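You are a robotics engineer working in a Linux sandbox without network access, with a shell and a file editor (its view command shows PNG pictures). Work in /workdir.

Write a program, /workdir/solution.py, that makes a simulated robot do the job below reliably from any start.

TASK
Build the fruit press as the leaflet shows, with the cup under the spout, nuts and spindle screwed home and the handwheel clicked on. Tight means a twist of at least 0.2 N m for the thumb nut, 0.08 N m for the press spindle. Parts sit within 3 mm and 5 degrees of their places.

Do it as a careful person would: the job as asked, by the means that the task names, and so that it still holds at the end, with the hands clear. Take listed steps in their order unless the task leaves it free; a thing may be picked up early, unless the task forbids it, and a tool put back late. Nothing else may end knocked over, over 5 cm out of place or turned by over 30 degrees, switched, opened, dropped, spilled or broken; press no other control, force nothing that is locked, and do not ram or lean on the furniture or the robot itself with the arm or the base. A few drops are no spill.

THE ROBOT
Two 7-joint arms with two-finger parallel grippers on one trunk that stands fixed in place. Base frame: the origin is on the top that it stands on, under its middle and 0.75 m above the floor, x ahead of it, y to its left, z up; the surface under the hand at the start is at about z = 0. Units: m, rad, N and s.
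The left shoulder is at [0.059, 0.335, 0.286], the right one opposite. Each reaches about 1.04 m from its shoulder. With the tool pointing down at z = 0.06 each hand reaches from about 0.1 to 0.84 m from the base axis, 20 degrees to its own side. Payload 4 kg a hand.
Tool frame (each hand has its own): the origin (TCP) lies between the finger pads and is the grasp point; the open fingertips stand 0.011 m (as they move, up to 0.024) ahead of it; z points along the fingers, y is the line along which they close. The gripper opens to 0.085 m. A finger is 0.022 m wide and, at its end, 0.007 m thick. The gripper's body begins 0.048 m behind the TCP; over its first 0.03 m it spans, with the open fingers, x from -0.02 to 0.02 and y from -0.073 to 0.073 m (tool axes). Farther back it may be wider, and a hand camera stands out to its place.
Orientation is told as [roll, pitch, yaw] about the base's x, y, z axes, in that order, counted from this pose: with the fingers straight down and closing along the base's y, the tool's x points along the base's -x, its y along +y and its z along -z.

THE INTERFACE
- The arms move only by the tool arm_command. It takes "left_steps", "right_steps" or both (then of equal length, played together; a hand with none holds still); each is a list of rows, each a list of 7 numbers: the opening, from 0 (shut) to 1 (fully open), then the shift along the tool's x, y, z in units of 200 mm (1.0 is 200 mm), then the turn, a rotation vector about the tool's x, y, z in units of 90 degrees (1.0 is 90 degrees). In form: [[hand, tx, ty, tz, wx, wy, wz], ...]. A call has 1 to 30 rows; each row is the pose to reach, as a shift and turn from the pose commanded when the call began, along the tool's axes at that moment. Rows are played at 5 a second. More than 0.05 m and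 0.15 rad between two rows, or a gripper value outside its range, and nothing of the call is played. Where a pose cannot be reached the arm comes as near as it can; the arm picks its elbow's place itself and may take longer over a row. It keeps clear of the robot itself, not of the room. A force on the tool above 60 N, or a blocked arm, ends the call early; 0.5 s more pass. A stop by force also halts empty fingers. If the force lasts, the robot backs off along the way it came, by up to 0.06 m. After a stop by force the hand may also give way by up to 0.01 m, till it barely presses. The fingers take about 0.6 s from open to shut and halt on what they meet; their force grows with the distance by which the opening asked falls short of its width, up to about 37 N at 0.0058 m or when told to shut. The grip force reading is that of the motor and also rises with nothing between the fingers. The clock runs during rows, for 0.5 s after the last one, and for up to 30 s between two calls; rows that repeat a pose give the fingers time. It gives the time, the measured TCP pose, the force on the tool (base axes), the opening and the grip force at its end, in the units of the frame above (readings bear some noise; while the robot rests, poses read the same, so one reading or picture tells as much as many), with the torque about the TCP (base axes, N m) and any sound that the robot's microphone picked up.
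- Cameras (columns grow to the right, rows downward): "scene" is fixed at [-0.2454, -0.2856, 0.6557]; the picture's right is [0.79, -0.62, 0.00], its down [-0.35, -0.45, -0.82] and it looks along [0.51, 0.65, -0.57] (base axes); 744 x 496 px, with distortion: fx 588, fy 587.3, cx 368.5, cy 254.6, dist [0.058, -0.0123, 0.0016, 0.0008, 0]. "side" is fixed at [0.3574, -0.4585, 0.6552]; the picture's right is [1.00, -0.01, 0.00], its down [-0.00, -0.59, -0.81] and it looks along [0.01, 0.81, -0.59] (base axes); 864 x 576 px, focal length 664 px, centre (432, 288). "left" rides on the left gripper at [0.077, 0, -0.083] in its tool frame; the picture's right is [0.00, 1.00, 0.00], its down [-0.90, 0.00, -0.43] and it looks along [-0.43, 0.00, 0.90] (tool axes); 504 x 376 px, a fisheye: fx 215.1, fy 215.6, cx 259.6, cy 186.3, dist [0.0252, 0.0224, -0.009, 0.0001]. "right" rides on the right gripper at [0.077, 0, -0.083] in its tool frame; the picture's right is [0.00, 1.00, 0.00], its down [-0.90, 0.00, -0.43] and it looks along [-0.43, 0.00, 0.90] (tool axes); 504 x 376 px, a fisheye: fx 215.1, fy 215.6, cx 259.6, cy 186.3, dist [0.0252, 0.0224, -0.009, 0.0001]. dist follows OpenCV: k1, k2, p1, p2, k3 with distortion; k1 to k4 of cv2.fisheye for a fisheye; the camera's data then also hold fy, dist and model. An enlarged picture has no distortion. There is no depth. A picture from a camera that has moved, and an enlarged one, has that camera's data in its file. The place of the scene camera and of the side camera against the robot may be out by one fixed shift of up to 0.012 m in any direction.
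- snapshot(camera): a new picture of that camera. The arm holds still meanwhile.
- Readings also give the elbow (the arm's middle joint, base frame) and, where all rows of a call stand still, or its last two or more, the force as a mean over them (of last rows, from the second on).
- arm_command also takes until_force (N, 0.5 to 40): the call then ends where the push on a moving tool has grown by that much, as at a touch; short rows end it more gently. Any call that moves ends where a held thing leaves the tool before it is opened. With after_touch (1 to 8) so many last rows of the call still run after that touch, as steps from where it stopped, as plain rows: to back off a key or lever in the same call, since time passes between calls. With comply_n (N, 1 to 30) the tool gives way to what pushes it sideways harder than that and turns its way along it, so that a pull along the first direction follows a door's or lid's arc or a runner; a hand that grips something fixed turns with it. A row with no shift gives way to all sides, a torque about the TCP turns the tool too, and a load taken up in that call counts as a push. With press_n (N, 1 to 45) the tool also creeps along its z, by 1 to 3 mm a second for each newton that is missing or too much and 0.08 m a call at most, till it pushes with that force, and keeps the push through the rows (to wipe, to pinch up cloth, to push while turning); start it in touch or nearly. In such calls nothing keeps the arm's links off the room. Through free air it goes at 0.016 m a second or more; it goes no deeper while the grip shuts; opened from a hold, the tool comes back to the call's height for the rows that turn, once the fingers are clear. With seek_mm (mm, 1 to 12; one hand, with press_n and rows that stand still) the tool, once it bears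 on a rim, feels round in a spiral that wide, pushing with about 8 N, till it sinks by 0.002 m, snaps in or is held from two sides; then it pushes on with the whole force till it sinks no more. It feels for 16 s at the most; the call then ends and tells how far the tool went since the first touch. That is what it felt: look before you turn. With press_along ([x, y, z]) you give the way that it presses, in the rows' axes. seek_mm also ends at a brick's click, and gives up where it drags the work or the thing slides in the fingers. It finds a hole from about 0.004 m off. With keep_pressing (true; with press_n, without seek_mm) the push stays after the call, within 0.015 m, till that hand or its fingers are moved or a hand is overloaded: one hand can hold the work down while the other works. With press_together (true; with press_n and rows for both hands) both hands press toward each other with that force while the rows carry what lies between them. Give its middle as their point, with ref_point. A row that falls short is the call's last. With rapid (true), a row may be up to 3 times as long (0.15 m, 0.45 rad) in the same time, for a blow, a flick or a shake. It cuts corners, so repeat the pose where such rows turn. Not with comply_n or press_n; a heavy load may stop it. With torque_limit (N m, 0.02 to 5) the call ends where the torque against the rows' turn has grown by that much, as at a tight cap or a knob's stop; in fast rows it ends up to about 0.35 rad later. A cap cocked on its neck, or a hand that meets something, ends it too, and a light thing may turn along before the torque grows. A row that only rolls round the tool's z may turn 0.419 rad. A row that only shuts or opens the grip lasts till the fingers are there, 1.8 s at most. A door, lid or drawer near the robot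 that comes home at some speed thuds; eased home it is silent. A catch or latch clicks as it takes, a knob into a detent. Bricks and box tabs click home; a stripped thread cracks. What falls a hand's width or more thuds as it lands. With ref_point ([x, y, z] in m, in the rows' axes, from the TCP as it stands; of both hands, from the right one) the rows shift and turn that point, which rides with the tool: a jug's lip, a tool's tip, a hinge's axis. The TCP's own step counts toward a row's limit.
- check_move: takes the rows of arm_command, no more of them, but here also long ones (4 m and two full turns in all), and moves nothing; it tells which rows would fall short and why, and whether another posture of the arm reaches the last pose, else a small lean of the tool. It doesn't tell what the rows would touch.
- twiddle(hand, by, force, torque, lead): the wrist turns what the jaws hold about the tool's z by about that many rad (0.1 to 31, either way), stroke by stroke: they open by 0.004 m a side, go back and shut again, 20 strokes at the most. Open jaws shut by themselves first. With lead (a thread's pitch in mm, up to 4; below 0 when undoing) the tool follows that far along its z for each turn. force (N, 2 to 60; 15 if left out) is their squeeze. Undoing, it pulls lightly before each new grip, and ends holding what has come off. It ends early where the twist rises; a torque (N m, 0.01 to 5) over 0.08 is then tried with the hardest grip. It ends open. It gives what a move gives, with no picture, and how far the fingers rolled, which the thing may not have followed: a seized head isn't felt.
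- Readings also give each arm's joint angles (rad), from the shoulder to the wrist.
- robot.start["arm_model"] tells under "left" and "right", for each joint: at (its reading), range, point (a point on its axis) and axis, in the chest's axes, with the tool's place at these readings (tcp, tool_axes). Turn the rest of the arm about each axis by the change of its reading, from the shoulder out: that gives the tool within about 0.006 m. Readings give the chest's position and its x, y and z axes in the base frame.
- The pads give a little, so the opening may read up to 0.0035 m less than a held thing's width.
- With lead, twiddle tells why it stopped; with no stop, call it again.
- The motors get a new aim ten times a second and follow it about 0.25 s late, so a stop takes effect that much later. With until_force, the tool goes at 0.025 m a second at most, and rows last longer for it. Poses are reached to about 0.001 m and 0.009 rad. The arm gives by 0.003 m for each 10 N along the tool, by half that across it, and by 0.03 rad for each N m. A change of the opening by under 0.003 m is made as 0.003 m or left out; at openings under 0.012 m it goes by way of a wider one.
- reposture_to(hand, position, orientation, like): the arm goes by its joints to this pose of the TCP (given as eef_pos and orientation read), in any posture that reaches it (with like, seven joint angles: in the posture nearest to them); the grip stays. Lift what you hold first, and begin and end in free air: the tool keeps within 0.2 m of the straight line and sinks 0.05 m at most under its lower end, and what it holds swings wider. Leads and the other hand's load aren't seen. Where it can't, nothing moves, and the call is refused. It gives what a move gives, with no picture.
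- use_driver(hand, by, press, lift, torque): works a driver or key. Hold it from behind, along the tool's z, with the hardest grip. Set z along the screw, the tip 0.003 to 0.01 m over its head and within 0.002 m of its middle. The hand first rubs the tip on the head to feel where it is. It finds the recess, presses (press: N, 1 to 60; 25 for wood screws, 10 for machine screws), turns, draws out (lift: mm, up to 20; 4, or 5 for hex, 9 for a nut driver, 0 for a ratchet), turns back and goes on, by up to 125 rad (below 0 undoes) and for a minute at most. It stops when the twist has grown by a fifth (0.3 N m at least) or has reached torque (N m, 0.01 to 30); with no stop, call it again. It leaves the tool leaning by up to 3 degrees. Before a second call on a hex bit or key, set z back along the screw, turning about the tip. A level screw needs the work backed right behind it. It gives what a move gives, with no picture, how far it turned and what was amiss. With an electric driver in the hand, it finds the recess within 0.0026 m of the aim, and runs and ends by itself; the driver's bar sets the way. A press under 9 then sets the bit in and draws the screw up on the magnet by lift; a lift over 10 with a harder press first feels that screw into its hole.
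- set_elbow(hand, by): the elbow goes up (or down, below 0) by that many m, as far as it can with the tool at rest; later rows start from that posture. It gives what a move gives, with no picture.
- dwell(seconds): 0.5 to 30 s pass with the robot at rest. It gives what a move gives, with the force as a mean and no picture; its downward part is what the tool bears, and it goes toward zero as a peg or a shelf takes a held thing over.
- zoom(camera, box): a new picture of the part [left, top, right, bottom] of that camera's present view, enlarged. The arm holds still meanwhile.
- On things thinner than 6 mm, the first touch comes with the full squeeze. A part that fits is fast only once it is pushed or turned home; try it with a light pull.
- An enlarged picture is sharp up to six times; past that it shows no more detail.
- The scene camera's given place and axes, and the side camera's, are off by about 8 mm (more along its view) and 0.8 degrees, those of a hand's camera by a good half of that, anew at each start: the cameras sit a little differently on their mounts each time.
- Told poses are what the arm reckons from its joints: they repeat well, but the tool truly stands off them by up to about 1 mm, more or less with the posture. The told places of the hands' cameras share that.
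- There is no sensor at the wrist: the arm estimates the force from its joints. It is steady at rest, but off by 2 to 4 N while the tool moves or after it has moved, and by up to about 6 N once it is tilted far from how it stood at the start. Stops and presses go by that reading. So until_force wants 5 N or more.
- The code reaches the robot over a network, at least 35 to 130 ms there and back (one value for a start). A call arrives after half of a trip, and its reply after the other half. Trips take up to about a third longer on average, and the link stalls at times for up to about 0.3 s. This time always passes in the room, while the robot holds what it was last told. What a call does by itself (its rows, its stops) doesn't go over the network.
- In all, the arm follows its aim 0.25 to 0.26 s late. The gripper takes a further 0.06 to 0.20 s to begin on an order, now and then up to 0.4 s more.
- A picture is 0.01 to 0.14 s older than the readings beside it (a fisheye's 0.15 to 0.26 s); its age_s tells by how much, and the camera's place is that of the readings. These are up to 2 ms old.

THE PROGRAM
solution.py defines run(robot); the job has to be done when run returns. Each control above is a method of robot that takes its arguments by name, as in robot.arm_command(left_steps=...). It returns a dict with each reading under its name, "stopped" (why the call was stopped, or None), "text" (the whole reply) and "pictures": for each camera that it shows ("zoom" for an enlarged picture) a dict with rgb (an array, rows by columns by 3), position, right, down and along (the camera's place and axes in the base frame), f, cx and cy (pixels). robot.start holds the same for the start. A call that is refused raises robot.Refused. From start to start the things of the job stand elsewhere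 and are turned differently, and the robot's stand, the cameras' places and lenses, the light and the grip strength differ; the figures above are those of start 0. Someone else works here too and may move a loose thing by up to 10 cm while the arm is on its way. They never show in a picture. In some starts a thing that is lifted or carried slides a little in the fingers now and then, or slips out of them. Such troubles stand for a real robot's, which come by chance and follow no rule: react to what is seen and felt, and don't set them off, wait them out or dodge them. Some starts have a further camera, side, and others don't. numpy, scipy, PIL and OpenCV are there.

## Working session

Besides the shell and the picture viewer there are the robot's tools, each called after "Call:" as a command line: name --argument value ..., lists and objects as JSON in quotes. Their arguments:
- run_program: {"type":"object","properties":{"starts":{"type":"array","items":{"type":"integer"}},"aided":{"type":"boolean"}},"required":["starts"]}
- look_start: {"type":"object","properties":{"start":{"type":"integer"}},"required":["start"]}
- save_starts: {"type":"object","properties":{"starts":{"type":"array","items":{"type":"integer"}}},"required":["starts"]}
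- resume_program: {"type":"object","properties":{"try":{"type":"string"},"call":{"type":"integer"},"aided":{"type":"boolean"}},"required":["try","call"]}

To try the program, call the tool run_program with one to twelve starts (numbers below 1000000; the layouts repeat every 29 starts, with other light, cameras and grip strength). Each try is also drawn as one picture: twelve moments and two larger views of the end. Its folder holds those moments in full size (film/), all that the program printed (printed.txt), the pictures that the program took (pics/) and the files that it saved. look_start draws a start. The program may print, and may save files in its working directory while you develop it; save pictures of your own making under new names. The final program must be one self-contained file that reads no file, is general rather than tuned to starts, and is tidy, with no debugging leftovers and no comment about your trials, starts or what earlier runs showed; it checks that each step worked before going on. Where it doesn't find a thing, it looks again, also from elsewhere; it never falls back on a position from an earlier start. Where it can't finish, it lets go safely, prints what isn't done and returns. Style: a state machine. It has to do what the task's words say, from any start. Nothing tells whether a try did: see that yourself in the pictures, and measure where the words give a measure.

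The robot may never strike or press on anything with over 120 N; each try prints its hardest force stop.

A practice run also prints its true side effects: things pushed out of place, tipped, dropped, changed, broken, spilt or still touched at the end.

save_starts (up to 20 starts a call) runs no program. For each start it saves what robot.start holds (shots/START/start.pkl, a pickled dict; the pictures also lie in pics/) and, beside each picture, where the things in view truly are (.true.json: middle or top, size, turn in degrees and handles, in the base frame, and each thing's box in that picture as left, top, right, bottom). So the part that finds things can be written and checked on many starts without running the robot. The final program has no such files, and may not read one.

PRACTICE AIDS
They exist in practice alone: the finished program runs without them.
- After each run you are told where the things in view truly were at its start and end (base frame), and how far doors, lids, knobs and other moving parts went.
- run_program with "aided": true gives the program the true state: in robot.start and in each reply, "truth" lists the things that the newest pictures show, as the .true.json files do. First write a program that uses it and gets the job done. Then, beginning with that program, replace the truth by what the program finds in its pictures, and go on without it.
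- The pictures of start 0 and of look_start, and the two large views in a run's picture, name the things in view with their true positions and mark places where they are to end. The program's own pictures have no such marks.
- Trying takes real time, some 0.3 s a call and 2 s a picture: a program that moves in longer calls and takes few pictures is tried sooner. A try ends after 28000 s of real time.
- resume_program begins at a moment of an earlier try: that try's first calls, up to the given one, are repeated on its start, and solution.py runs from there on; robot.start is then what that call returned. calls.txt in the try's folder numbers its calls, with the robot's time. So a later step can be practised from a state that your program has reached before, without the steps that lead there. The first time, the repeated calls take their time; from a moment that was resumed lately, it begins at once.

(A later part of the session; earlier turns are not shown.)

```bash
cd /workdir; cat src/h_plan.py
```

```text
# ------------------------------------------------------------------------------------- planning


@dataclass(eq=False)
class Transfer:
    """How one hand takes a part from a source pose to a goal pose; the grip is the tool's pose in the part's frame."""

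    cost: float
    side: str
    pinch: Pinch
    grip: np.ndarray
    source: np.ndarray
    goal: np.ndarray
    final: bool = True


class Planner:
    """Chooses hand and grip for a part, with the other arm parked.

    The map errs on the safe side; with daring (mm) the hand may feel its way into that much of it to take the part.
    """

    STEEPEST, BACK_OFF = 64, 30.0
    EASY, DEAREST = 24.0, 60.0

    def __init__(self, table, part, failures=(), daring=0):
        self.table, self.kind, self.source, self.failures, self.daring = table, part.kind, part.pose, failures, daring
        self.space = Space(table.heights(without=[part]), table.corner, dict.fromkeys(SHOULDERS, PARKED))
        self.costs = {}

    def alike(self, pose):
        """The poses that look the same; those of a round part begin with its y axis level."""
        if self.kind.symmetry == ROUND and abs(pose[2, 2]) < 0.99:
            pose = pose @ turn("z", np.degrees(np.arctan2(pose[2, 1], pose[2, 0])))
        return [pose @ same for same in self.kind.turns]

    def takes(self, pinch, pitch, poses):
        """The poses in which this grip comes from above, with what its lean costs and how deep the fingers may go."""
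        found = []
        for pose in poses:
            lean = (pose @ pinch.place @ pointing(0, pitch))[2]
            height = lean[3] - Thing(self.kind, pose).bottom
            if -lean[2] > np.cos(np.radians(self.STEEPEST if height < 100 else 88)) and abs(lean[1]) < 0.6:
                room = height - 11 * abs(lean[0]) - (pinch.opening / 2 + 8) * abs(lean[1]) - 2
                depth = min(pinch.reach, room / -lean[2])
                if depth > (-6 if abs(lean[1]) < 0.2 else 0):
                    found.append((np.arccos(min(-lean[2], 1)) ** 2 * 8 + 12 * abs(lean[1]) + (pinch.reach - depth) / 4, depth, pose))
        return [take for take in found if take[0] < min(cost for cost, _, _ in found) + 1.5]

    def effort(self, side, tool, opening, daring=0):
        """What it costs an arm to bring its hand to a pose from above."""
        key = side, opening, tool.round(1).tobytes()
        if key not in self.costs:
            skin, cost = hand_skin(opening), 0.0
            for pose, grace in ((tool, daring), (raised(tool @ shift(z=-self.BACK_OFF), 70), 0)):
                found = self.space.around(apply(pose, skin)) + grace > -3 and self.space.reach(side, pose, skin)
                if not found or found[1] + grace < -3:
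                    cost = np.inf
                    break
                cost += 0.7 * strain(found[0]) + 0.15 * abs(found[0][6]) + max(10 - found[1] - grace, 0) ** 2 / 8
            self.costs[key] = cost
        return self.costs[key]

    def direct(self, source, goal):
        """The best transfer between two poses, or None."""
        ends, grips, best = (self.alike(source), self.alike(goal)), [], None
        for pinch in self.kind.pinches:
            for pitch in range(-pinch.sweep, pinch.sweep + 1, 12):
                takes = [self.takes(pinch, pitch, poses) for poses in ends]
                depth = min((depth for end in takes for _, depth, _ in end), default=0)
                if all(takes) and self.kind.admits(pinch, pitch, round(depth)):
                    grip = pinch.grip(pitch, depth)
                    sight = (takes[1][0][2] @ grip)[2, :3] @ CAMERA_MOUNT[:3, 3] / norm(CAMERA_MOUNT[:3, 3])
                    cost = pinch.cost + sum(min(take[0] for take in end) for end in takes) + 8 * max(0.7 - sight, 0)
                    grips.append((cost, pinch, grip, takes))
        for least, pinch, grip, takes in sorted(grips, key=itemgetter(0)):
            for side in SHOULDERS:
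                cost, poses = least + 4 * sum(failed.side == side and failed.pinch is pinch for failed in self.failures), []
                for end, daring in zip(takes, (self.daring * (source is self.source), 0)):
                    if cost < (best.cost if best else self.DEAREST):
                        effort, pose = min(((self.effort(side, pose @ grip, pinch.opening, daring), pose) for _, _, pose in end), key=itemgetter(0))
                        cost, poses = cost + effort, [*poses, pose]
                if cost < (best.cost if best else self.DEAREST):
                    best = Transfer(cost, side, pinch, grip, *poses)
        return best

    def best(self, goal):
        """A direct transfer, unless one by way of the table is much easier; without a goal, one to a free spot."""
        if goal is None:
            return self.away()
        direct = self.direct(self.source, goal)
        if direct and direct.cost < self.EASY:
            return direct
        return min(filter(None, (direct, self.relay(goal))), key=lambda transfer: transfer.cost, default=None)

    def free_spots(self, near, beyond=0):
        """Places on the table with room around them, beyond a distance from a point, near ones first."""
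        points = grid(np.r_[near[:2], 0], 450, 15)
        points = points[(points[:, 0] > 170) & (norm(points[:, :2] - near[:2], axis=1) >= beyond)]
        rooms = cv2.distanceTransform(np.uint8(self.space.field[0] > 0), cv2.DIST_L2, 5)[cells_of(points)] * MAP_CELL
        rooms = np.minimum(rooms, (self.table.corner - points[:, :2]).min(1) - 60) - self.kind.shape.radius
        spots = []
        for k in np.argsort(norm(points[:, :2] - near[:2], axis=1) - 5 * rooms.clip(None, 60)):
            if rooms[k] > 12 and all(norm(points[k] - spot) > 90 for spot in spots):
                spots.append(points[k])
        return spots[:8]

    def stops(self, spot):
        """The poses in which the part may rest at a spot."""
        for rest in self.kind.rests:
            level = abs(rest[2, 2]) > 0.99
            for yaw in np.arange(0, 360 / self.kind.symmetry if level else 360, 30 if level else 45):
                yield flat(*spot[:2], yaw) @ self.kind.resting(rest)

    def aside(self, transfer, hold, near):
        """Where a part that is in the hand can be put down, or None."""
        skin, options = hand_skin(transfer.pinch.opening), []
        for spot in self.free_spots(near):
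            for pose in (pose for stop in self.stops(spot) for pose in self.alike(stop)):
                tool = pose @ inv(hold)
                if -tool[2, 2] > np.cos(np.radians(self.STEEPEST + 8)) and apply(tool, skin)[:, 2].min() > 0:
                    options.append((self.effort(transfer.side, tool, transfer.pinch.opening) + 8 * (1 + tool[2, 2]), pose))
            if any(cost < self.EASY for cost, _ in options):
                break
        cost, pose = min(options, key=itemgetter(0), default=(np.inf, None))
        return pose if cost < self.DEAREST else None

    def away(self):
        """A transfer to the nearest other free spot that will do, or None."""
        for spot in self.free_spots(self.source[:3, 3], beyond=120):
            options = [option for option in (self.direct(self.source, stop) for stop in self.stops(spot)) if option]
            if options:
                return replace(min(options, key=lambda option: option.cost), final=False)
        return None

    def onward(self, stop, spot, goal):
        """What it costs to go on from a stop: to the goal, failing that to a rest nearer to upright than the source."""
        second, nearer = self.direct(stop, goal), self.source[2, 2] + 0.5
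        if second or stop[2, 2] > nearer:
            return second.cost if second else self.DEAREST
        return 2 * self.DEAREST if any(self.direct(stop, later) for later in self.stops(spot) if later[2, 2] > nearer) else np.inf

    def relay(self, goal):
        """The first of several transfers by way of the table, or None."""
        options = []
        for spot in self.free_spots((self.source[:3, 3] + goal[:3, 3]) / 2):
            for stop in self.stops(spot):
                onward = self.onward(stop, spot, goal)
                first = onward < np.inf and self.direct(self.source, stop)
                if first:
                    options.append(replace(first, cost=first.cost + onward + 3, final=False))
            if any(option.cost < self.EASY + 6 for option in options):
                break
        return min(options, key=lambda option: option.cost, default=None)

    def ways_out(self):
        """The shifts along the table that take the part past everything to where it has more room, the best first."""
        def room(point):
            return self.space.distances(np.array([(*point[:2], z) for z in (0, 40, 120)])).sum()

        skin, middle, gains = apply(self.source, self.kind.shape.skin), apply(self.source, self.kind.shape.centre), []
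        needed = min(self.space.around(skin), 0) - 2
        for heading in polygon(24, 1):
            for length in range(10, 121, 10):
                way = np.r_[length * heading, 0]
                if self.space.around(skin + way) < needed:
                    break
                if length % 40 == 0:
                    gains.append((room(middle + way) - room(middle) - length / 3, way))
        return [way for gain, way in sorted(gains, key=itemgetter(0), reverse=True) if gain > 10]

    def drag(self):
        """How shut fingers can bear on the part and draw it into the open: the hand, its pose and the shift; or None."""
        points, skin = apply(self.source, self.kind.shape.skin), hand_skin(0)
        top = points[np.argmax(points[:, 2] - norm((points - apply(self.source, self.kind.shape.centre))[:, :2], axis=1) / 2)]
        tools = []
        for pitch, roll in sorted(product((0, 20, -20, 40, -40), (0, 15, -15)), key=norm):
            for yaw in range(0, 360, 15):
                attitude = pointing(yaw, pitch) @ turn("x", roll)
                tips = apply(attitude, skin)
                tools.append(shift(*top - tips[tips[:, 2] < tips[:, 2].min() + 1].mean(0)) @ attitude)
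        tools = [tool for tool in tools if self.space.around(apply(tool, skin)) > 2]
        for way, tool in product(self.ways_out(), tools):
            stations = [shift(*way * share) @ tool for share in np.linspace(0, 1, 7)]
            if all(self.space.around(apply(station, skin)) > 2 for station in stations):
                for side in SHOULDERS:
                    ends = [self.space.reach(side, station, skin) for station in stations[::6]]
                    if all(end and end[1] > 2 and strain(end[0]) < 3 for end in ends) and abs(ends[0][0] - ends[1][0]).max() < 0.7:
                        return side, tool, way
        return None
```

```bash
cd /workdir; sed -n 1,420p src/i_builder.py
```

```text
# -------------------------------------------------------------------------------- state machine

LOOKOUTS = [("left", 440, 100), ("left", 255, 290), ("left", 440, 500), ("left", 255, 700), ("right", 255, -80), ("right", 440, -300), ("right", 255, -520)]
INVENTORY = [STAND, PAN, FULL_RACK, *[STAVE] * 6, YOKE, HOOP, PLUNGER, HOLDER, CUP, WHEEL, NUT, NUT, SPINDLE]
ATTEMPTS, SEARCHES, DRAGS, SETBACKS = 16, 4, 3, 40


class State(Enum):
    SURVEY = auto()
    CALIBRATE = auto()
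    TAKE_STOCK = auto()
    CHOOSE = auto()
    REVIEW = auto()
    SEARCH = auto()
    DRAG = auto()
    APPROACH = auto()
    GRIP = auto()
    CARRY = auto()
    SEAT = auto()
    PUT_DOWN = auto()
    CHECK = auto()
    SCREW = auto()
    PRESS = auto()
    RECOVER = auto()
    FINISH = auto()


class Builder:
    """The state machine: each state is the method of its name, which returns the next state."""

    def __init__(self, robot):
        self.robot, self.table, self.steps = robot, Table(), leaflet_steps()
        self.hands = {side: Hand(robot, side) for side in SHOULDERS}
        self.hand, self.parked = self.hands["left"], set()
        self.scans, self.doubts = [], []
        self.surveyed = self.clicked = False
        self.setbacks = self.searches = self.reviews = 0
        self.stand = self.step = self.part = self.transfer = self.way_out = self.place = self.hold = self.first_hold = None

    def run(self):
        state = State.SURVEY
        while state:
            try:
                state = getattr(self, state.name.lower())()
            except (Setback, self.robot.Refused) as setback:
                print(f"{state.name.lower()}: {setback}")
                self.setbacks += 1
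                if state is State.FINISH:
                    break
                if isinstance(setback, Slipped):
                    self.hand.held_width, self.part.pose = None, self.hand.tool @ self.hold
                    self.table.lose(self.part)
                state = State.RECOVER if self.setbacks < SETBACKS else State.FINISH
        undone = [step.name for step in self.steps if not step.done]
        print("Not done: " + ", ".join(undone) if undone else "The fruit press is built.")

    # Moving

    def space(self):
        held = [self.part] if self.hand.held_width else []
        return Space(self.table.heights(without=held), self.table.corner, {side: hand.joints for side, hand in self.hands.items()})

    def skin(self):
        skin = hand_skin(self.hand.gap)
        return np.r_[skin, apply(self.hold, self.part.kind.shape.skin)] if self.hand.held_width else skin

    def travel(self, joints):
        """Takes the working arm to a posture; returns whether there is a clear way."""
        hand = self.hand
        route = next(self.space().routes(hand.side, hand.joints, joints, self.skin()), None)
        if route is None:
            return False
        self.parked.discard(hand.side)
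        rise, postures = route
        if rise:
            hand.move(raised(hand.aim, rise), settle=0)
        for station in postures:
            start = hand.joints
            pieces = int((abs(station - start) / (0.9, 0.9, 0.9, 0.9, 0.9, 0.9, 2.5)).max()) + 1
            for piece in range(1, pieces + 1):
                hand.swing(start + (station - start) * piece / pieces)
        if abs(postures[-1] - joints).max() > 0.01:
            hand.move(forward(hand.side, joints)[2])
        return True

    def reach(self, tool):
        """Takes the working hand to a pose; returns whether it has room there and on the way."""
        found = self.space().reach(self.hand.side, tool, self.skin())
        return bool(found) and found[1] > -3 and self.travel(found[0])

    def go(self, *tools):
        """Takes the working hand to the first of some poses that it can reach."""
        if not any(map(self.reach, tools)):
            raise Setback("the hand has no room where it is to go")

    def park(self, side):
        if side not in self.parked:
            self.hand = self.hands[side]
            if not self.travel(PARKED):
                raise Setback("there is no clear way for the arm")
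            self.parked.add(side)

    def use(self, side):
        """Works with one hand from now on, with the other arm out of its way."""
        self.park("right" if side == "left" else "left")
        self.hand = self.hands[side]
        return self.hand

    def bring(self, tools, sides, opening, room=3):
        """Brings a hand, opened as asked, to whichever of some poses with their costs is easiest; returns whether it could.

        tools gives the poses for an arm.
        """
        space, options = self.space(), []
        space.postures = dict.fromkeys(SHOULDERS, PARKED)
        for side in sides:
            for cost, tool in tools(side):
                found = space.reach(side, tool, hand_skin(opening))
                if found and found[1] > room:
                    options.append((cost + strain(found[0]) - min(found[1], 20) + 2 * (side != self.hand.side), side, found[0]))
        for _, side, joints in sorted(options, key=itemgetter(0))[:2]:
            self.use(side).set_opening(opening)
            if self.travel(joints):
                return True
        return False

    def face(self, point, yaw, distance, sides, opening=FULL_OPENING):
        """Points a hand's camera at a point from one side; returns whether it could."""
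        tools = []
        for pitch in (0, -12, 12, 24):
            camera = pointing(yaw, pitch) @ CAMERA_MOUNT
            tools.append((abs(pitch) / 6, shift(*point) @ frame(axes=camera[:3, :3]) @ shift(z=-distance) @ inv(CAMERA_MOUNT)))
        return self.bring(lambda side: tools, sides, opening, room=18)

    # Seeing

    def scan(self):
        """Pictures the whole table from above."""
        self.scans = []
        for side, x, y in LOOKOUTS:
            camera = pointing(180, (440 - x) / 20) @ CAMERA_MOUNT
            camera[:3, 3] = x, y, 650 - x / 4
            if y < self.table.corner[1] - 110:
                self.use(side).set_opening(FULL_OPENING)
                if self.reach(camera @ inv(CAMERA_MOUNT)):
                    self.scans.append(self.hand.look_about())
                    if not self.surveyed:
                        self.table.find_walls(self.scans[-1])

    def discover(self, thing, rests):
        """Looks for a lost thing in the scans; returns whether it is there."""
        table = self.table
        if not table.adopt(thing, table.search_scans(thing, rests, self.scans)):
            return False
        if thing.kind is FULL_RACK:
            thing.kind = RACK
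            for stave, slot in zip([other for other in table.lost if other.kind is STAVE], RACK_SLOTS):
                table.put(stave, thing.pose @ slot, thing)
        return True

    def measure(self, thing, doubt, reaches, view=None, least=CONVINCING, **options):
        """Looks at a thing and corrects its pose; returns whether it is there."""
        view = view or self.hand.look(thing.middle, thing.kind.shape.radius + reaches[0] + 10)
        merit, pose = self.table.match(thing, [view], doubt, reaches, **options)
        if merit > least:
            self.table.move(thing, pose)
        return merit > least

    def missing(self, thing):
        self.table.refute(thing)
        raise Setback(f"the {thing.kind.name} is not where it seemed to be")

    def measure_held(self):
        """Sees how the part sits in the fingers, where it can only slide and turn between the pads."""
        tool, part = self.hand.tool, self.part
        for _ in range(3):
            view = self.hand.look(apply(tool @ self.hold, part.kind.shape.centre), part.kind.shape.radius + 14)
            part.pose = tool @ self.first_hold
            self.measure(part, IN_HAND, COARSE[1:], view, plane=tool @ turn("x", 90), slides=[way * tool[:3, 2] for way in range(3, 16, 3)])
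            self.hold = inv(tool) @ part.pose
            if part.is_at(tool @ self.first_hold, 2.5, 3):
                break
            self.first_hold = self.hold

    def measure_base(self):
        """Looks at where the step's part is to go; returns whether its base is there."""
        if self.hand.held_width:
            self.part.pose = self.hand.tool @ self.hold
        base, before = self.base, self.base.pose
        place = (before @ self.step.place)[:3, 3]
        view = self.hand.look(np.r_[place[:2], (place[2] + before[2, 3]) / 2 + 10], self.step.focus)
        there = self.measure(base, STEADY, FINE, view, least=FAINT)
        if base.on and not base.is_at(before, 6, 7):
            base.on = None
            raise Setback(f"the {base.kind.name} has left its place")
        return there

    def doubt(self, point):
        """Has a place looked at from all sides before the work goes on."""
        if all(norm(point[:2] - other[:2]) > 70 for other in self.doubts):
            self.doubts.append(np.r_[point[:2], 90 if norm(point[:2] - self.stand.middle[:2]) < 120 else 25])
        return State.CHOOSE

    # Keeping track

    @property
    def base(self):
        """What the present step's part goes on."""
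        return next((step.part for step in self.steps if step.kind is self.step.base), self.stand)

    @property
    def goal(self):
        """Where the held part is to come to rest."""
        return self.base.pose @ self.place if self.transfer.final else self.transfer.goal

    def leans_in_slot(self):
        """Whether the part is a stave with its foot in its slot, so that it is worth trying to set it upright there."""
        part, step = self.part, self.step
        low = part.bottom < (self.base.pose @ step.place)[2, 3] + 4.5
        return part.kind is STAVE and self.transfer.final and low and part.is_at(self.goal, 9, 16) and step.attempts < ATTEMPTS / 2

    def is_stuck(self):
        """Whether the part lies low where no hand has a grip for it, or where grips have failed, so that dragging it is worth a try."""
        part, step = self.part, self.step
        failures = sum(part.is_at(failed.source, 15, 30) for failed in step.failures if failed.pinch in part.kind.pinches)
        return part.top < 45 and not part.on and step.drags < DRAGS and (failures > 1 or not self.transfer)

    def loose_parts(self):
        placed = [step.part for step in self.steps]
        return [thing for thing in self.table.things if thing.kind.pinches and thing not in placed]

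    def next_step(self):
        """The first step that is not done, after taking back those whose part has left its place."""
        for step in self.steps:
            if step.part and not step.part.on:
                step.part, step.done = None, False
        return next((step for step in self.steps if not step.done), None)

    def complete(self, how):
        step = self.step
        step.done, step.part.pose = True, self.base.pose @ step.place
        print(f"{step.name}: {how}")
        following = self.next_step()
        return self.doubt(self.stand.middle) if following is None or following.kind is HOOP else State.CHOOSE

    def errands(self, goal):
        """What may be moved for the present step, the most wanted first: parts with their goal, or with None to put them aside."""
        step, loose = self.step, self.loose_parts()
        placed = [other for other in self.steps if other.part]
        later = [other.part for other in self.steps[self.steps.index(step):] if other.part]
        on_top = [other.part for other in placed if other.kind is placed[-1].kind and not other.perch]
        if later and later[-1].kind is not step.kind:
            return [(part, None) for part in on_top]
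        strays = [part for part in loose if not part.on and part.bottom > 6 and norm((part.middle - self.stand.middle)[:2]) < 130]
        wanted = sorted(strays, key=lambda part: -part.middle[2]) or sorted(
            (part for part in loose if part.kind is step.kind), key=lambda part: (bool(part.on), norm(part.middle - goal[:3, 3])))
        if not wanted:
            return []

        def gap(part):
            if part in later and not strays:
                return norm((part.middle - goal[:3, 3])[:2])
            return wanted[0].kind.shape.distances(apply(inv(wanted[0].pose) @ part.pose, part.kind.shape.skin)).min()

        in_the_way = sorted((part for part in loose + (on_top if strays else later) if part not in wanted and gap(part) < 50), key=gap)
        return [(part, goal if part.kind is step.kind else None) for part in wanted] + [(part, None) for part in in_the_way]

    # The states

    def survey(self):
        table = self.table
        table.things, table.lost = [], [Thing(kind, shift()) for kind in INVENTORY]
        self.stand = table.lost[0]
        for hand in self.hands.values():
            hand.lens.error = np.zeros(6)
        if not self.setbacks:
            table.find_walls([self.hand.look(apply(self.hand.tool @ CAMERA_MOUNT, (0, 0, 100)), 110)])
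        self.scan()
        table.find_leaflets(sum(self.scans, []))
        if not self.discover(self.stand, STAND.rests):
            raise Setback("the stand is not to be seen")
        table.map_clutter(sum(self.scans, []))
        return State.CALIBRATE

    def calibrate(self):
        stand = self.stand
        for side in ("right", "left"):
            hand, views, finger_views = self.use(side), [], []
            for yaw, distance, opening in ((60, 330, 85), (140, 410, 50), (220, 330, 20), (300, 410, 85)):
                if self.face(apply(stand.pose, (15, 0, 60)), bearing(side, stand.pose) + yaw + 25 * self.setbacks, distance, [side], opening):
                    views.append(hand.look(stand.middle, 150))
                hand.set_opening(opening)
                finger_views.append(hand.look(apply(hand.tool, (11, 0, 0)), opening / 2 + 22))
            for _ in range(2):
                stand.pose = calibrate(hand.lens, finger_views, STAND.shape, stand.pose, views)
                _, pose = self.table.match(stand, views, LEVEL, FINE, lookalikes=True) if views else (0, stand.pose)
                stand.pose = flat(*pose[:2, 3], yaw_of(pose))
            if any(judge(STAND, stand.pose, [view], STEADY, FINE, [])[0] < CONVINCING for view in views):
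                self.missing(stand)
        return State.TAKE_STOCK

    def take_stock(self):
        table = self.table
        table.things = [self.stand]
        table.find_leaflets(sum(self.scans, []))
        for thing in table.lost:
            thing.pose = self.stand.pose
        for thing in table.lost[:]:
            if thing.kind is not STAVE:
                self.discover(thing, thing.kind.rests[:1])
        table.map_clutter(sum(self.scans, []))
        self.surveyed = True
        return State.CHOOSE

    def choose(self):
        if self.doubts:
            return State.REVIEW
        if not any(thing.kind.pinches for thing in self.table.lost):
            self.searches = 0
        elif self.searches < SEARCHES:
            return State.SEARCH
        step = self.step = self.next_step()
        if step is None or step.attempts > ATTEMPTS:
            return State.FINISH
        place = self.base.pose @ step.place
        step.part = step.part or next((part for part in self.loose_parts() if part.kind is step.kind and part.sits_at(place, step.perch)), None)
        step.attempts += 1
        if step.part:
            step.part.on = self.base
            return State.SCREW if step.lead else State.PRESS if step.perch else self.complete("in place")
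        errands = self.errands(raised(place, step.perch))
        plans = ((part, Planner(self.table, part, step.failures, step.daring).best(goal)) for part, goal in errands)
        wanted = errands[0][0] if errands else next((part for part in self.loose_parts() if part.kind is step.kind), None)
        self.part, self.transfer = next((plan for plan in plans if plan[1]), (wanted, None))
        self.way_out = self.part and self.is_stuck() and Planner(self.table, self.part).drag()
        if self.way_out:
            return State.DRAG
        if not self.transfer:
            step.attempts, step.daring = step.attempts + 2, step.daring + 9
            raise Setback(f"no hand can take the {step.kind.name} to its place")
        self.part.pose, self.place = self.transfer.source, inv(self.base.pose) @ self.transfer.goal
        return State.APPROACH

    def review(self):
        point, views = self.doubts.pop(0), []
        self.reviews += 1
        for yaw in 47 * self.reviews + np.array([0, 120, 240]):
            if any(self.face(point, yaw + change, 400, SHOULDERS) for change in (0, 35, -35)):
                views.append(self.hand.look(point, 190))
        if views:
            self.table.review(views, point)
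            for thing in self.table.lost[:]:
                if thing.kind.pinches:
                    self.table.find(thing, views, point, 210)
        return State.CHOOSE

    def search(self):
        """Looks for the lost parts all over the table, and every other time about the things that hide most."""
        print("looking for the " + ", the ".join(thing.kind.name for thing in self.table.lost))
        self.searches += 1
        if self.searches % 2:
            self.scan()
            for thing in self.table.lost[:]:
                if thing in self.table.lost:
                    self.discover(thing, thing.kind.rests)
        else:
            for thing in [self.stand, *self.table.all(RACK), *self.table.lost]:
                self.doubt(thing.middle)
        return State.CHOOSE

    def drag(self):
        side, tool, way = self.way_out
        hand, part = self.use(side), self.part
        self.step.drags += 1
        hand.set_opening(0)
        self.go(raised(tool, 60), raised(tool, 130))
        hand.home_in(raised(tool, 10))
        if not hand.feel(raised(hand.aim, -min(18, part.top)), force=6, pace=2.5):
            self.missing(part)
        hand.play([shift(*way * row / 30) @ hand.aim for row in range(1, 31)], press_n=7, press_along=(-hand.aim[2, :3]).tolist())
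        hand.rise(60)
        part.pose = shift(*way) @ part.pose
        return self.doubt(part.middle)

    def approach(self):
        hand, part = self.use(self.transfer.side), self.part
        hand.set_opening(self.transfer.pinch.opening)
        ready = part.pose @ self.transfer.grip @ shift(z=-Planner.BACK_OFF)
        self.go(*(raised(ready, height) for height in (max(25, 125 - ready[2, 3]), 70, 140)))
        if not self.measure(part, LEVEL, COARSE, lookalikes=True):
            self.missing(part)
        return State.GRIP if part.is_at(self.transfer.source, 6, 8) else State.CHOOSE

    def grip(self):
        hand, part, pinch, grip = self.hand, self.part, self.transfer.pinch, self.transfer.grip
        ready = grip @ shift(z=-Planner.BACK_OFF)
        hand.home_in(part.pose @ ready)
        if not self.measure(part, LEVEL, FINE):
            self.missing(part)
        if not part.is_at(self.transfer.source, 8, 10):
            hand.rise(50)
            return State.CHOOSE
        hand.home_in(part.pose @ ready)
        hand.feel(hand.aim @ shift(z=Planner.BACK_OFF))
        if norm(hand.tool[:3, 3] - (part.pose @ grip)[:3, 3]) > 4:
            raise Setback(f"the fingers met something on their way round the {part.kind.name}")
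        hand.set_opening(0)
        if not hand.holds(pinch.width):
            hand.set_opening(pinch.opening)
            self.table.refute(part)
            raise Setback(f"the fingers did not close on the {part.kind.name}")
        hand.held_width, part.on = hand.gap, None
        self.hold = self.first_hold = twist(untwist(inv(hand.tool) @ part.pose @ grip) * (1, 0, 1, 0, 1, 0)) @ inv(grip)
        if self.leans_in_slot():
            part.pose = part.nearest(self.goal)
            hand.feel(part.pose @ inv(self.hold), pace=2)
            return State.CHECK
        beside = ndimage.maximum_filter(self.table.heights(without=[part]), 3)[cells_of(apply(part.pose, part.kind.shape.skin))]
```

```bash
cd /workdir; sed -n 420,560p src/i_builder.py; cat src/d_arms.py
```

```text
        beside = ndimage.maximum_filter(self.table.heights(without=[part]), 3)[cells_of(apply(part.pose, part.kind.shape.skin))]
        if beside.max() > part.top + 20:
            hand.feel(part.pose @ ready)
        if hand.feel(raised(hand.aim, np.clip(beside.max() - part.bottom + 12, 35, 90)), force=25):
            part.pose = hand.tool @ self.hold
            hand.set_opening(pinch.opening)
            raise Setback(f"the {part.kind.name} is caught")
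        return State.CARRY

    def carry(self):
        self.measure_held()
        self.go(raised(self.goal, self.step.hover - self.step.perch + 30 if self.transfer.final else 25) @ inv(self.hold))
        return State.SEAT if self.transfer.final else State.PUT_DOWN

    def seat(self):
        hand, step = self.hand, self.step
        hover = step.hover - step.perch

        def shortfall():
            return (hand.tool @ self.hold)[2, 3] - self.goal[2, 3] - step.drop

        if not self.measure_base():
            raise Setback(f"the {step.base.name} is not where it was")
        for attempt in range(3):
            self.measure_held()
            hand.home_in(raised(self.goal, hover) @ inv(self.hold))
            self.measure_base()
            self.measure_held()
            hand.home_in(raised(self.goal, hover) @ inv(self.hold))
            hand.feel(raised(hand.aim, (step.drop or -3) - hover), force=8, pace=3)
            if 4 < shortfall() < (hover if attempt else hover - 14):
                hand.play([hand.aim] * 4, press_n=9, seek_mm=4, press_along=(-hand.aim[2, :3]).tolist())
            if shortfall() < 4:
                self.part.pose = raised(hand.tool @ self.hold, -step.drop - shortfall())
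                return State.CHECK
            hand.rise(hover - step.drop - shortfall() + 5)
        raise Setback(f"the {step.name} does not go into its place")

    def put_down(self):
        hand = self.hand
        self.measure_held()
        if not hand.feel(raised(self.goal, 12) @ inv(self.hold)):
            hand.feel(raised(hand.aim, -17), force=6, pace=2.5)
        self.part.pose = self.goal
        return State.CHECK

    def check(self):
        hand, part, final = self.hand, self.part, self.transfer.final
        hand.set_opening(self.transfer.pinch.opening)
        if not final:
            hand.move(hand.aim @ shift(z=-20), pace=8)
        hand.rise(45)
        if not self.measure(part, SEATED if final else LEVEL, COARSE, leaning=final):
            self.missing(part)
        return self.doubt(part.middle) if final and not part.sits_at(self.goal) else State.CHOOSE

    def screw(self):
        step, part = self.step, self.step.part
        pinch = part.kind.pinches[0]
        height = pinch.grip(0, pinch.reach)[2, 3]

        def over(side, lift=0.0):
            """The tool at the end of a stroke."""
            return shift(*part.middle[:2], part.bottom + height + lift) @ pointing(bearing(side, part.pose) + 90)

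        if not self.bring(lambda side: [(0, over(side, 45))], SHOULDERS, pinch.opening):
            raise Setback(f"no hand reaches the {step.name}")
        hand, side = self.hand, self.hand.side
        self.measure_base()
        if not self.measure(part, SEATED, FINE):
            raise Setback(f"the {step.name} is not where it was")
        hand.home_in(over(side, 22))
        self.measure(part, SEATED, FINE)
        hand.home_in(over(side))
        tight = False
        for _ in range(int(2 * step.perch / step.lead) + 8):
            rolls = np.arange(yaw_of(inv(over(side)) @ hand.aim), -180, -23)
            hand.play([over(side) @ turn("z", roll) for roll in (*rolls, -180, -180)])
            stopped = hand.call("twiddle", hand=side, by=np.pi, lead=step.lead, torque=step.torque)
            hand.opening, tight = hand.gap, stopped and "twist" in hand.reply["stopped"]
            self.measure(part, (0.3, 0.3, 3, 0.3, 0.3, 0.1), FINE)
            if stopped:
                break
        hand.rise(45)
        self.measure_base()
        if not (self.measure(part, LOOSE, FINE) and tight and part.sits_at(self.base.pose @ step.place)):
            raise Setback(f"the {step.name} is not home and tight")
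        return self.complete("screwed home")

    def press(self):
        step, part = self.step, self.step.part
        cap = apply(part.pose, (0, 0, 18 + fingertip(0)))
        if not self.bring(lambda side: [(0, shift(*cap) @ shift(z=35) @ pointing(yaw)) for yaw in range(0, 360, 30)], SHOULDERS, 0):
            raise Setback(f"no hand reaches the {step.name}")
        hand = self.hand
        hand.home_in(frame(cap + (0, 0, 8), hand.aim[:3, :3]))
        hand.feel(raised(hand.aim, -14), force=8, pace=3)
        hand.play([hand.aim] * 12, press_n=min(27 + 3 * step.attempts, 45))
        self.clicked |= bool(hand.reply.get("heard"))
        hand.rise(40)
        hand.set_opening(FULL_OPENING)
        self.measure_base()
        place = self.base.pose @ step.place
        if not (self.measure(part, LOOSE, FINE) and part.sits_at(place) and (self.clicked or part.is_at(place, 1.2, 5))):
            raise Setback(f"the {step.name} has not clicked on")
        return self.complete("clicked on")

    def recover(self):
        """Backs off, puts a held part aside, and has the place of the setback looked at."""
        hand = self.hand
        if hand.tool[2, 3] < 300:
            hand.rise(40)
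        if not self.surveyed:
            return State.SURVEY
        self.doubt(hand.tool[:3, 3] if hand.held_width or not self.part else self.part.middle)
        if self.transfer:
            self.step.failures.append(self.transfer)
        if not hand.held_width:
            return State.CHOOSE
        spot = Planner(self.table, self.part).aside(self.transfer, self.hold, hand.tool[:3, 3])
        self.transfer = replace(self.transfer, goal=self.transfer.source if spot is None else spot, final=False)
        return State.CARRY

    def finish(self):
        hand = self.hand
        if hand.held_width:
            hand.feel(raised(hand.aim, -hand.tool[2, 3]), force=6)
            hand.set_opening(self.transfer.pinch.opening)
            hand.rise(50)
        for side in (hand.side, *SHOULDERS):
            self.park(side)
        return None
# ----------------------------------------------------------------------------------------- arms

SHOULDERS = {"left": np.array([60, 330, 285.8]), "right": np.array([60, -330, 285.8])}
JOINT_SIGNS = {"left": np.array([-1, 1, 1, 1, 1, 1, 1]), "right": np.array([1, 1, -1, 1, -1, 1, -1])}
JOINT_LIMITS = np.array([3.054, 2.199, 3.054, 2.531, 3.054, 2.042, 3.054])
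UPPER_ARM, FOREARM, WRIST = 420.8, 314.4, 309.5
PARKED = np.array([0.1, 0.05, 0, 0.6, 0, 1.3, 0])
DOWN = np.diag([-1.0, 1.0, -1.0, 1.0])
FULL_OPENING = 85.0


def pointing(yaw, pitch=0.0):
    """Fingers down, camera opposite the yaw's direction; a positive pitch raises the camera."""
    return turn("z", yaw) @ turn("y", pitch) @ DOWN


def bearing(side, pose):
    """The direction of a place from an arm's shoulder."""
    x, y, _ = pose[:3, 3] - SHOULDERS[side]
    return np.degrees(np.arctan2(y, x))


def ball_joint(angles):
    return turn("z", angles[0]) @ turn("y", angles[1]) @ turn("z", angles[2])


def ball_angles(axes):
    return np.array([np.arctan2(axes[1, 2], axes[0, 2]), np.arccos(np.clip(axes[2, 2], -1, 1)), np.arctan2(axes[2, 1], -axes[2, 0])])


def forward(side, joints):
    """The elbow's and the wrist's place and the tool's pose."""
    angles = np.degrees(joints * JOINT_SIGNS[side])
    elbow = frame(SHOULDERS[side]) @ ball_joint(angles[:3]) @ shift(z=UPPER_ARM)
    wrist = elbow @ turn("y", angles[3]) @ shift(z=FOREARM)
    return elbow[:3, 3], wrist[:3, 3], wrist @ ball_joint(angles[4:] + (0, 0, 180)) @ shift(z=WRIST)


def posture(side, tool, swivel=0.0):
    """Joints for a tool pose, with the elbow swivelled (degrees) from straight up; None if out of range."""
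    wrist = tool[:3, 3] - WRIST * tool[:3, 2] - SHOULDERS[side]
    length = norm(wrist)
    cosine = (length**2 - UPPER_ARM**2 - FOREARM**2) / (2 * UPPER_ARM * FOREARM)
    if abs(cosine) > 0.97:
        return None
    bend = np.arccos(cosine)
    lean = np.arccos(wrist[2] / length) - np.arctan2(FOREARM * np.sin(bend), UPPER_ARM + FOREARM * cosine)
    bearing = np.arctan2(wrist[1], wrist[0])
    shoulder = np.array([bearing, lean, 0.0])
    upper = ball_joint(np.degrees(shoulder))
    if swivel:
        upper = twist(np.r_[0, 0, 0, np.radians(swivel) * wrist / length]) @ upper
        shoulder = ball_angles(upper)
        if abs(shoulder[2]) > np.pi / 2:
            shoulder = wrap(shoulder * (1, -1, 1) + (np.pi, 0, np.pi), 2 * np.pi)
    hand = ball_angles((upper @ turn("y", np.degrees(bend))).T @ tool @ turn("z", 180))
    joints = np.r_[shoulder, bend, hand] * JOINT_SIGNS[side]
    return joints if (abs(joints) < JOINT_LIMITS - 0.03).all() else None


def swivel_of(side, joints):
    elbow, wrist, _ = forward(side, joints)
    line, upper = wrist - SHOULDERS[side], elbow - SHOULDERS[side]
    aside = np.cross(line, (0, 0, 1))
    return np.degrees(np.arctan2(upper @ aside, upper @ np.cross(aside, line) / norm(line)))


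class Setback(Exception):
    """Something did not go as planned."""


class Slipped(Setback):
    """The held part has left the fingers."""


class Hand:
    """One arm with its gripper and camera."""

    def __init__(self, robot, side):
        self.robot, self.side = robot, side
        self.lens = Lens(robot.start["pictures"][side])
        self.read(robot.start)
        self.aim, self.opening = self.tool, min(self.gap, FULL_OPENING)
        self.held_width = None

    def read(self, reply):
        def reading(name):
            return np.array(reply[f"{self.side}_{name}"], float)

        axes = Rotation.from_euler("xyz", reading("orientation")).as_matrix()
        self.tool = frame(1000 * reading("eef_pos"), axes) @ DOWN
        self.joints, self.gap = reading("joint angles"), 1000 * float(reading("finger_gap"))
        self.reply = reply

    def holds(self, width):
        return max(width - 5, width / 2) < self.gap < width + 5

    def call(self, control, **arguments):
        """Works a control; afterwards the aim is where the tool is. Returns whether a stop that was asked for came."""
        self.read(getattr(self.robot, control)(**arguments))
        self.aim, stopped = self.tool, self.reply["stopped"]
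        if self.held_width and (not self.holds(self.held_width) or "left the tool" in (stopped or "")):
            raise Slipped("the part slipped out of the fingers")
        if stopped and not {"until_force", "seek_mm", "torque"} & set(arguments):
            raise Setback(stopped)
        return bool(stopped)

    def play(self, poses, **options):
        """Plays one row for each pose."""
        steps = [untwist(inv(self.aim) @ pose) / np.repeat([200, np.pi / 2], 3) for pose in poses]
        rows = [[self.opening / FULL_OPENING, *map(float, step)] for step in steps]
        stopped = self.call("arm_command", **{f"{self.side}_steps": rows}, **options)
        if not stopped and "press_n" not in options:
            self.aim = poses[-1]
        return stopped

    def move(self, goal, pace=30.0, settle=2, **options):
        """Goes straight to a pose, by about pace mm a row."""
        start, way = self.aim, untwist(inv(self.aim) @ goal)
        count = int(max(norm(way[:3]) / pace, norm(way[3:]) / 0.13)) + 1
        poses = [start @ twist(way * k / count) for k in range(1, count + 1)] + [goal] * settle
        return any(self.play(poses[first:first + 30], **options) for first in range(0, len(poses), 30))

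    def feel(self, goal, force=12.0, pace=5.0):
        """Goes slowly to a pose; returns whether it touched something on the way."""
        return self.move(goal, pace, until_force=force)

    def home_in(self, goal):
        """Goes to a pose near by, and takes up what the joints' friction leaves over."""
        for _ in range(5):
            miss = untwist(inv(self.tool) @ goal)
            if norm(miss[:3]) < 0.35 and norm(miss[3:]) < 0.005:
                break
            if norm(miss[:3]) < 6:
                self.move(self.aim @ twist(miss))
            elif self.feel(self.aim @ twist(miss)):
                raise Setback("the hand touched something on its way")

    def rise(self, height):
        self.move(raised(self.aim, height), pace=12)

    def set_opening(self, opening):
        self.opening, self.held_width = float(np.clip(opening, 0, FULL_OPENING)), None
        if abs(self.gap - self.opening) > 1.5:
            self.play([self.aim] * 3)

    def swing(self, joints, halvings=2):
        """Goes by the joints to a posture; a way that the robot refuses is cut up, and a short piece is gone straight."""
        tool = forward(self.side, joints)[2]
        angles = Rotation.from_matrix((tool @ DOWN)[:3, :3]).as_euler("xyz")
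        try:
            self.call("reposture_to", hand=self.side, position=(tool[:3, 3] / 1000).tolist(), orientation=angles.tolist(), like=joints.tolist())
        except self.robot.Refused:
            if halvings:
                self.swing((self.joints + joints) / 2, halvings - 1)
                self.swing(joints, halvings - 1)
            else:
                self.move(tool)
        self.aim = tool

    def zoom(self, box):
        return View(self.robot.zoom(camera=self.side, box=box)["pictures"]["zoom"], self.lens, self.tool[:3, 3], self.gap)

    def look(self, point, radius):
        """An enlarged picture of the ball around a point."""
        ray = apply(inv(self.tool @ self.lens.mount), point)
        return self.zoom(self.lens.box_around(ray, np.arctan2(radius, norm(ray))))

    def look_about(self):
        """Six enlarged pictures that cover what lies beyond the fingers."""
        middle = int(self.lens.data["cx"])
        return [self.zoom([middle + left, top, middle + left + 120, top + 120]) for left in (-170, -60, 50) for top in (0, 110)]
```

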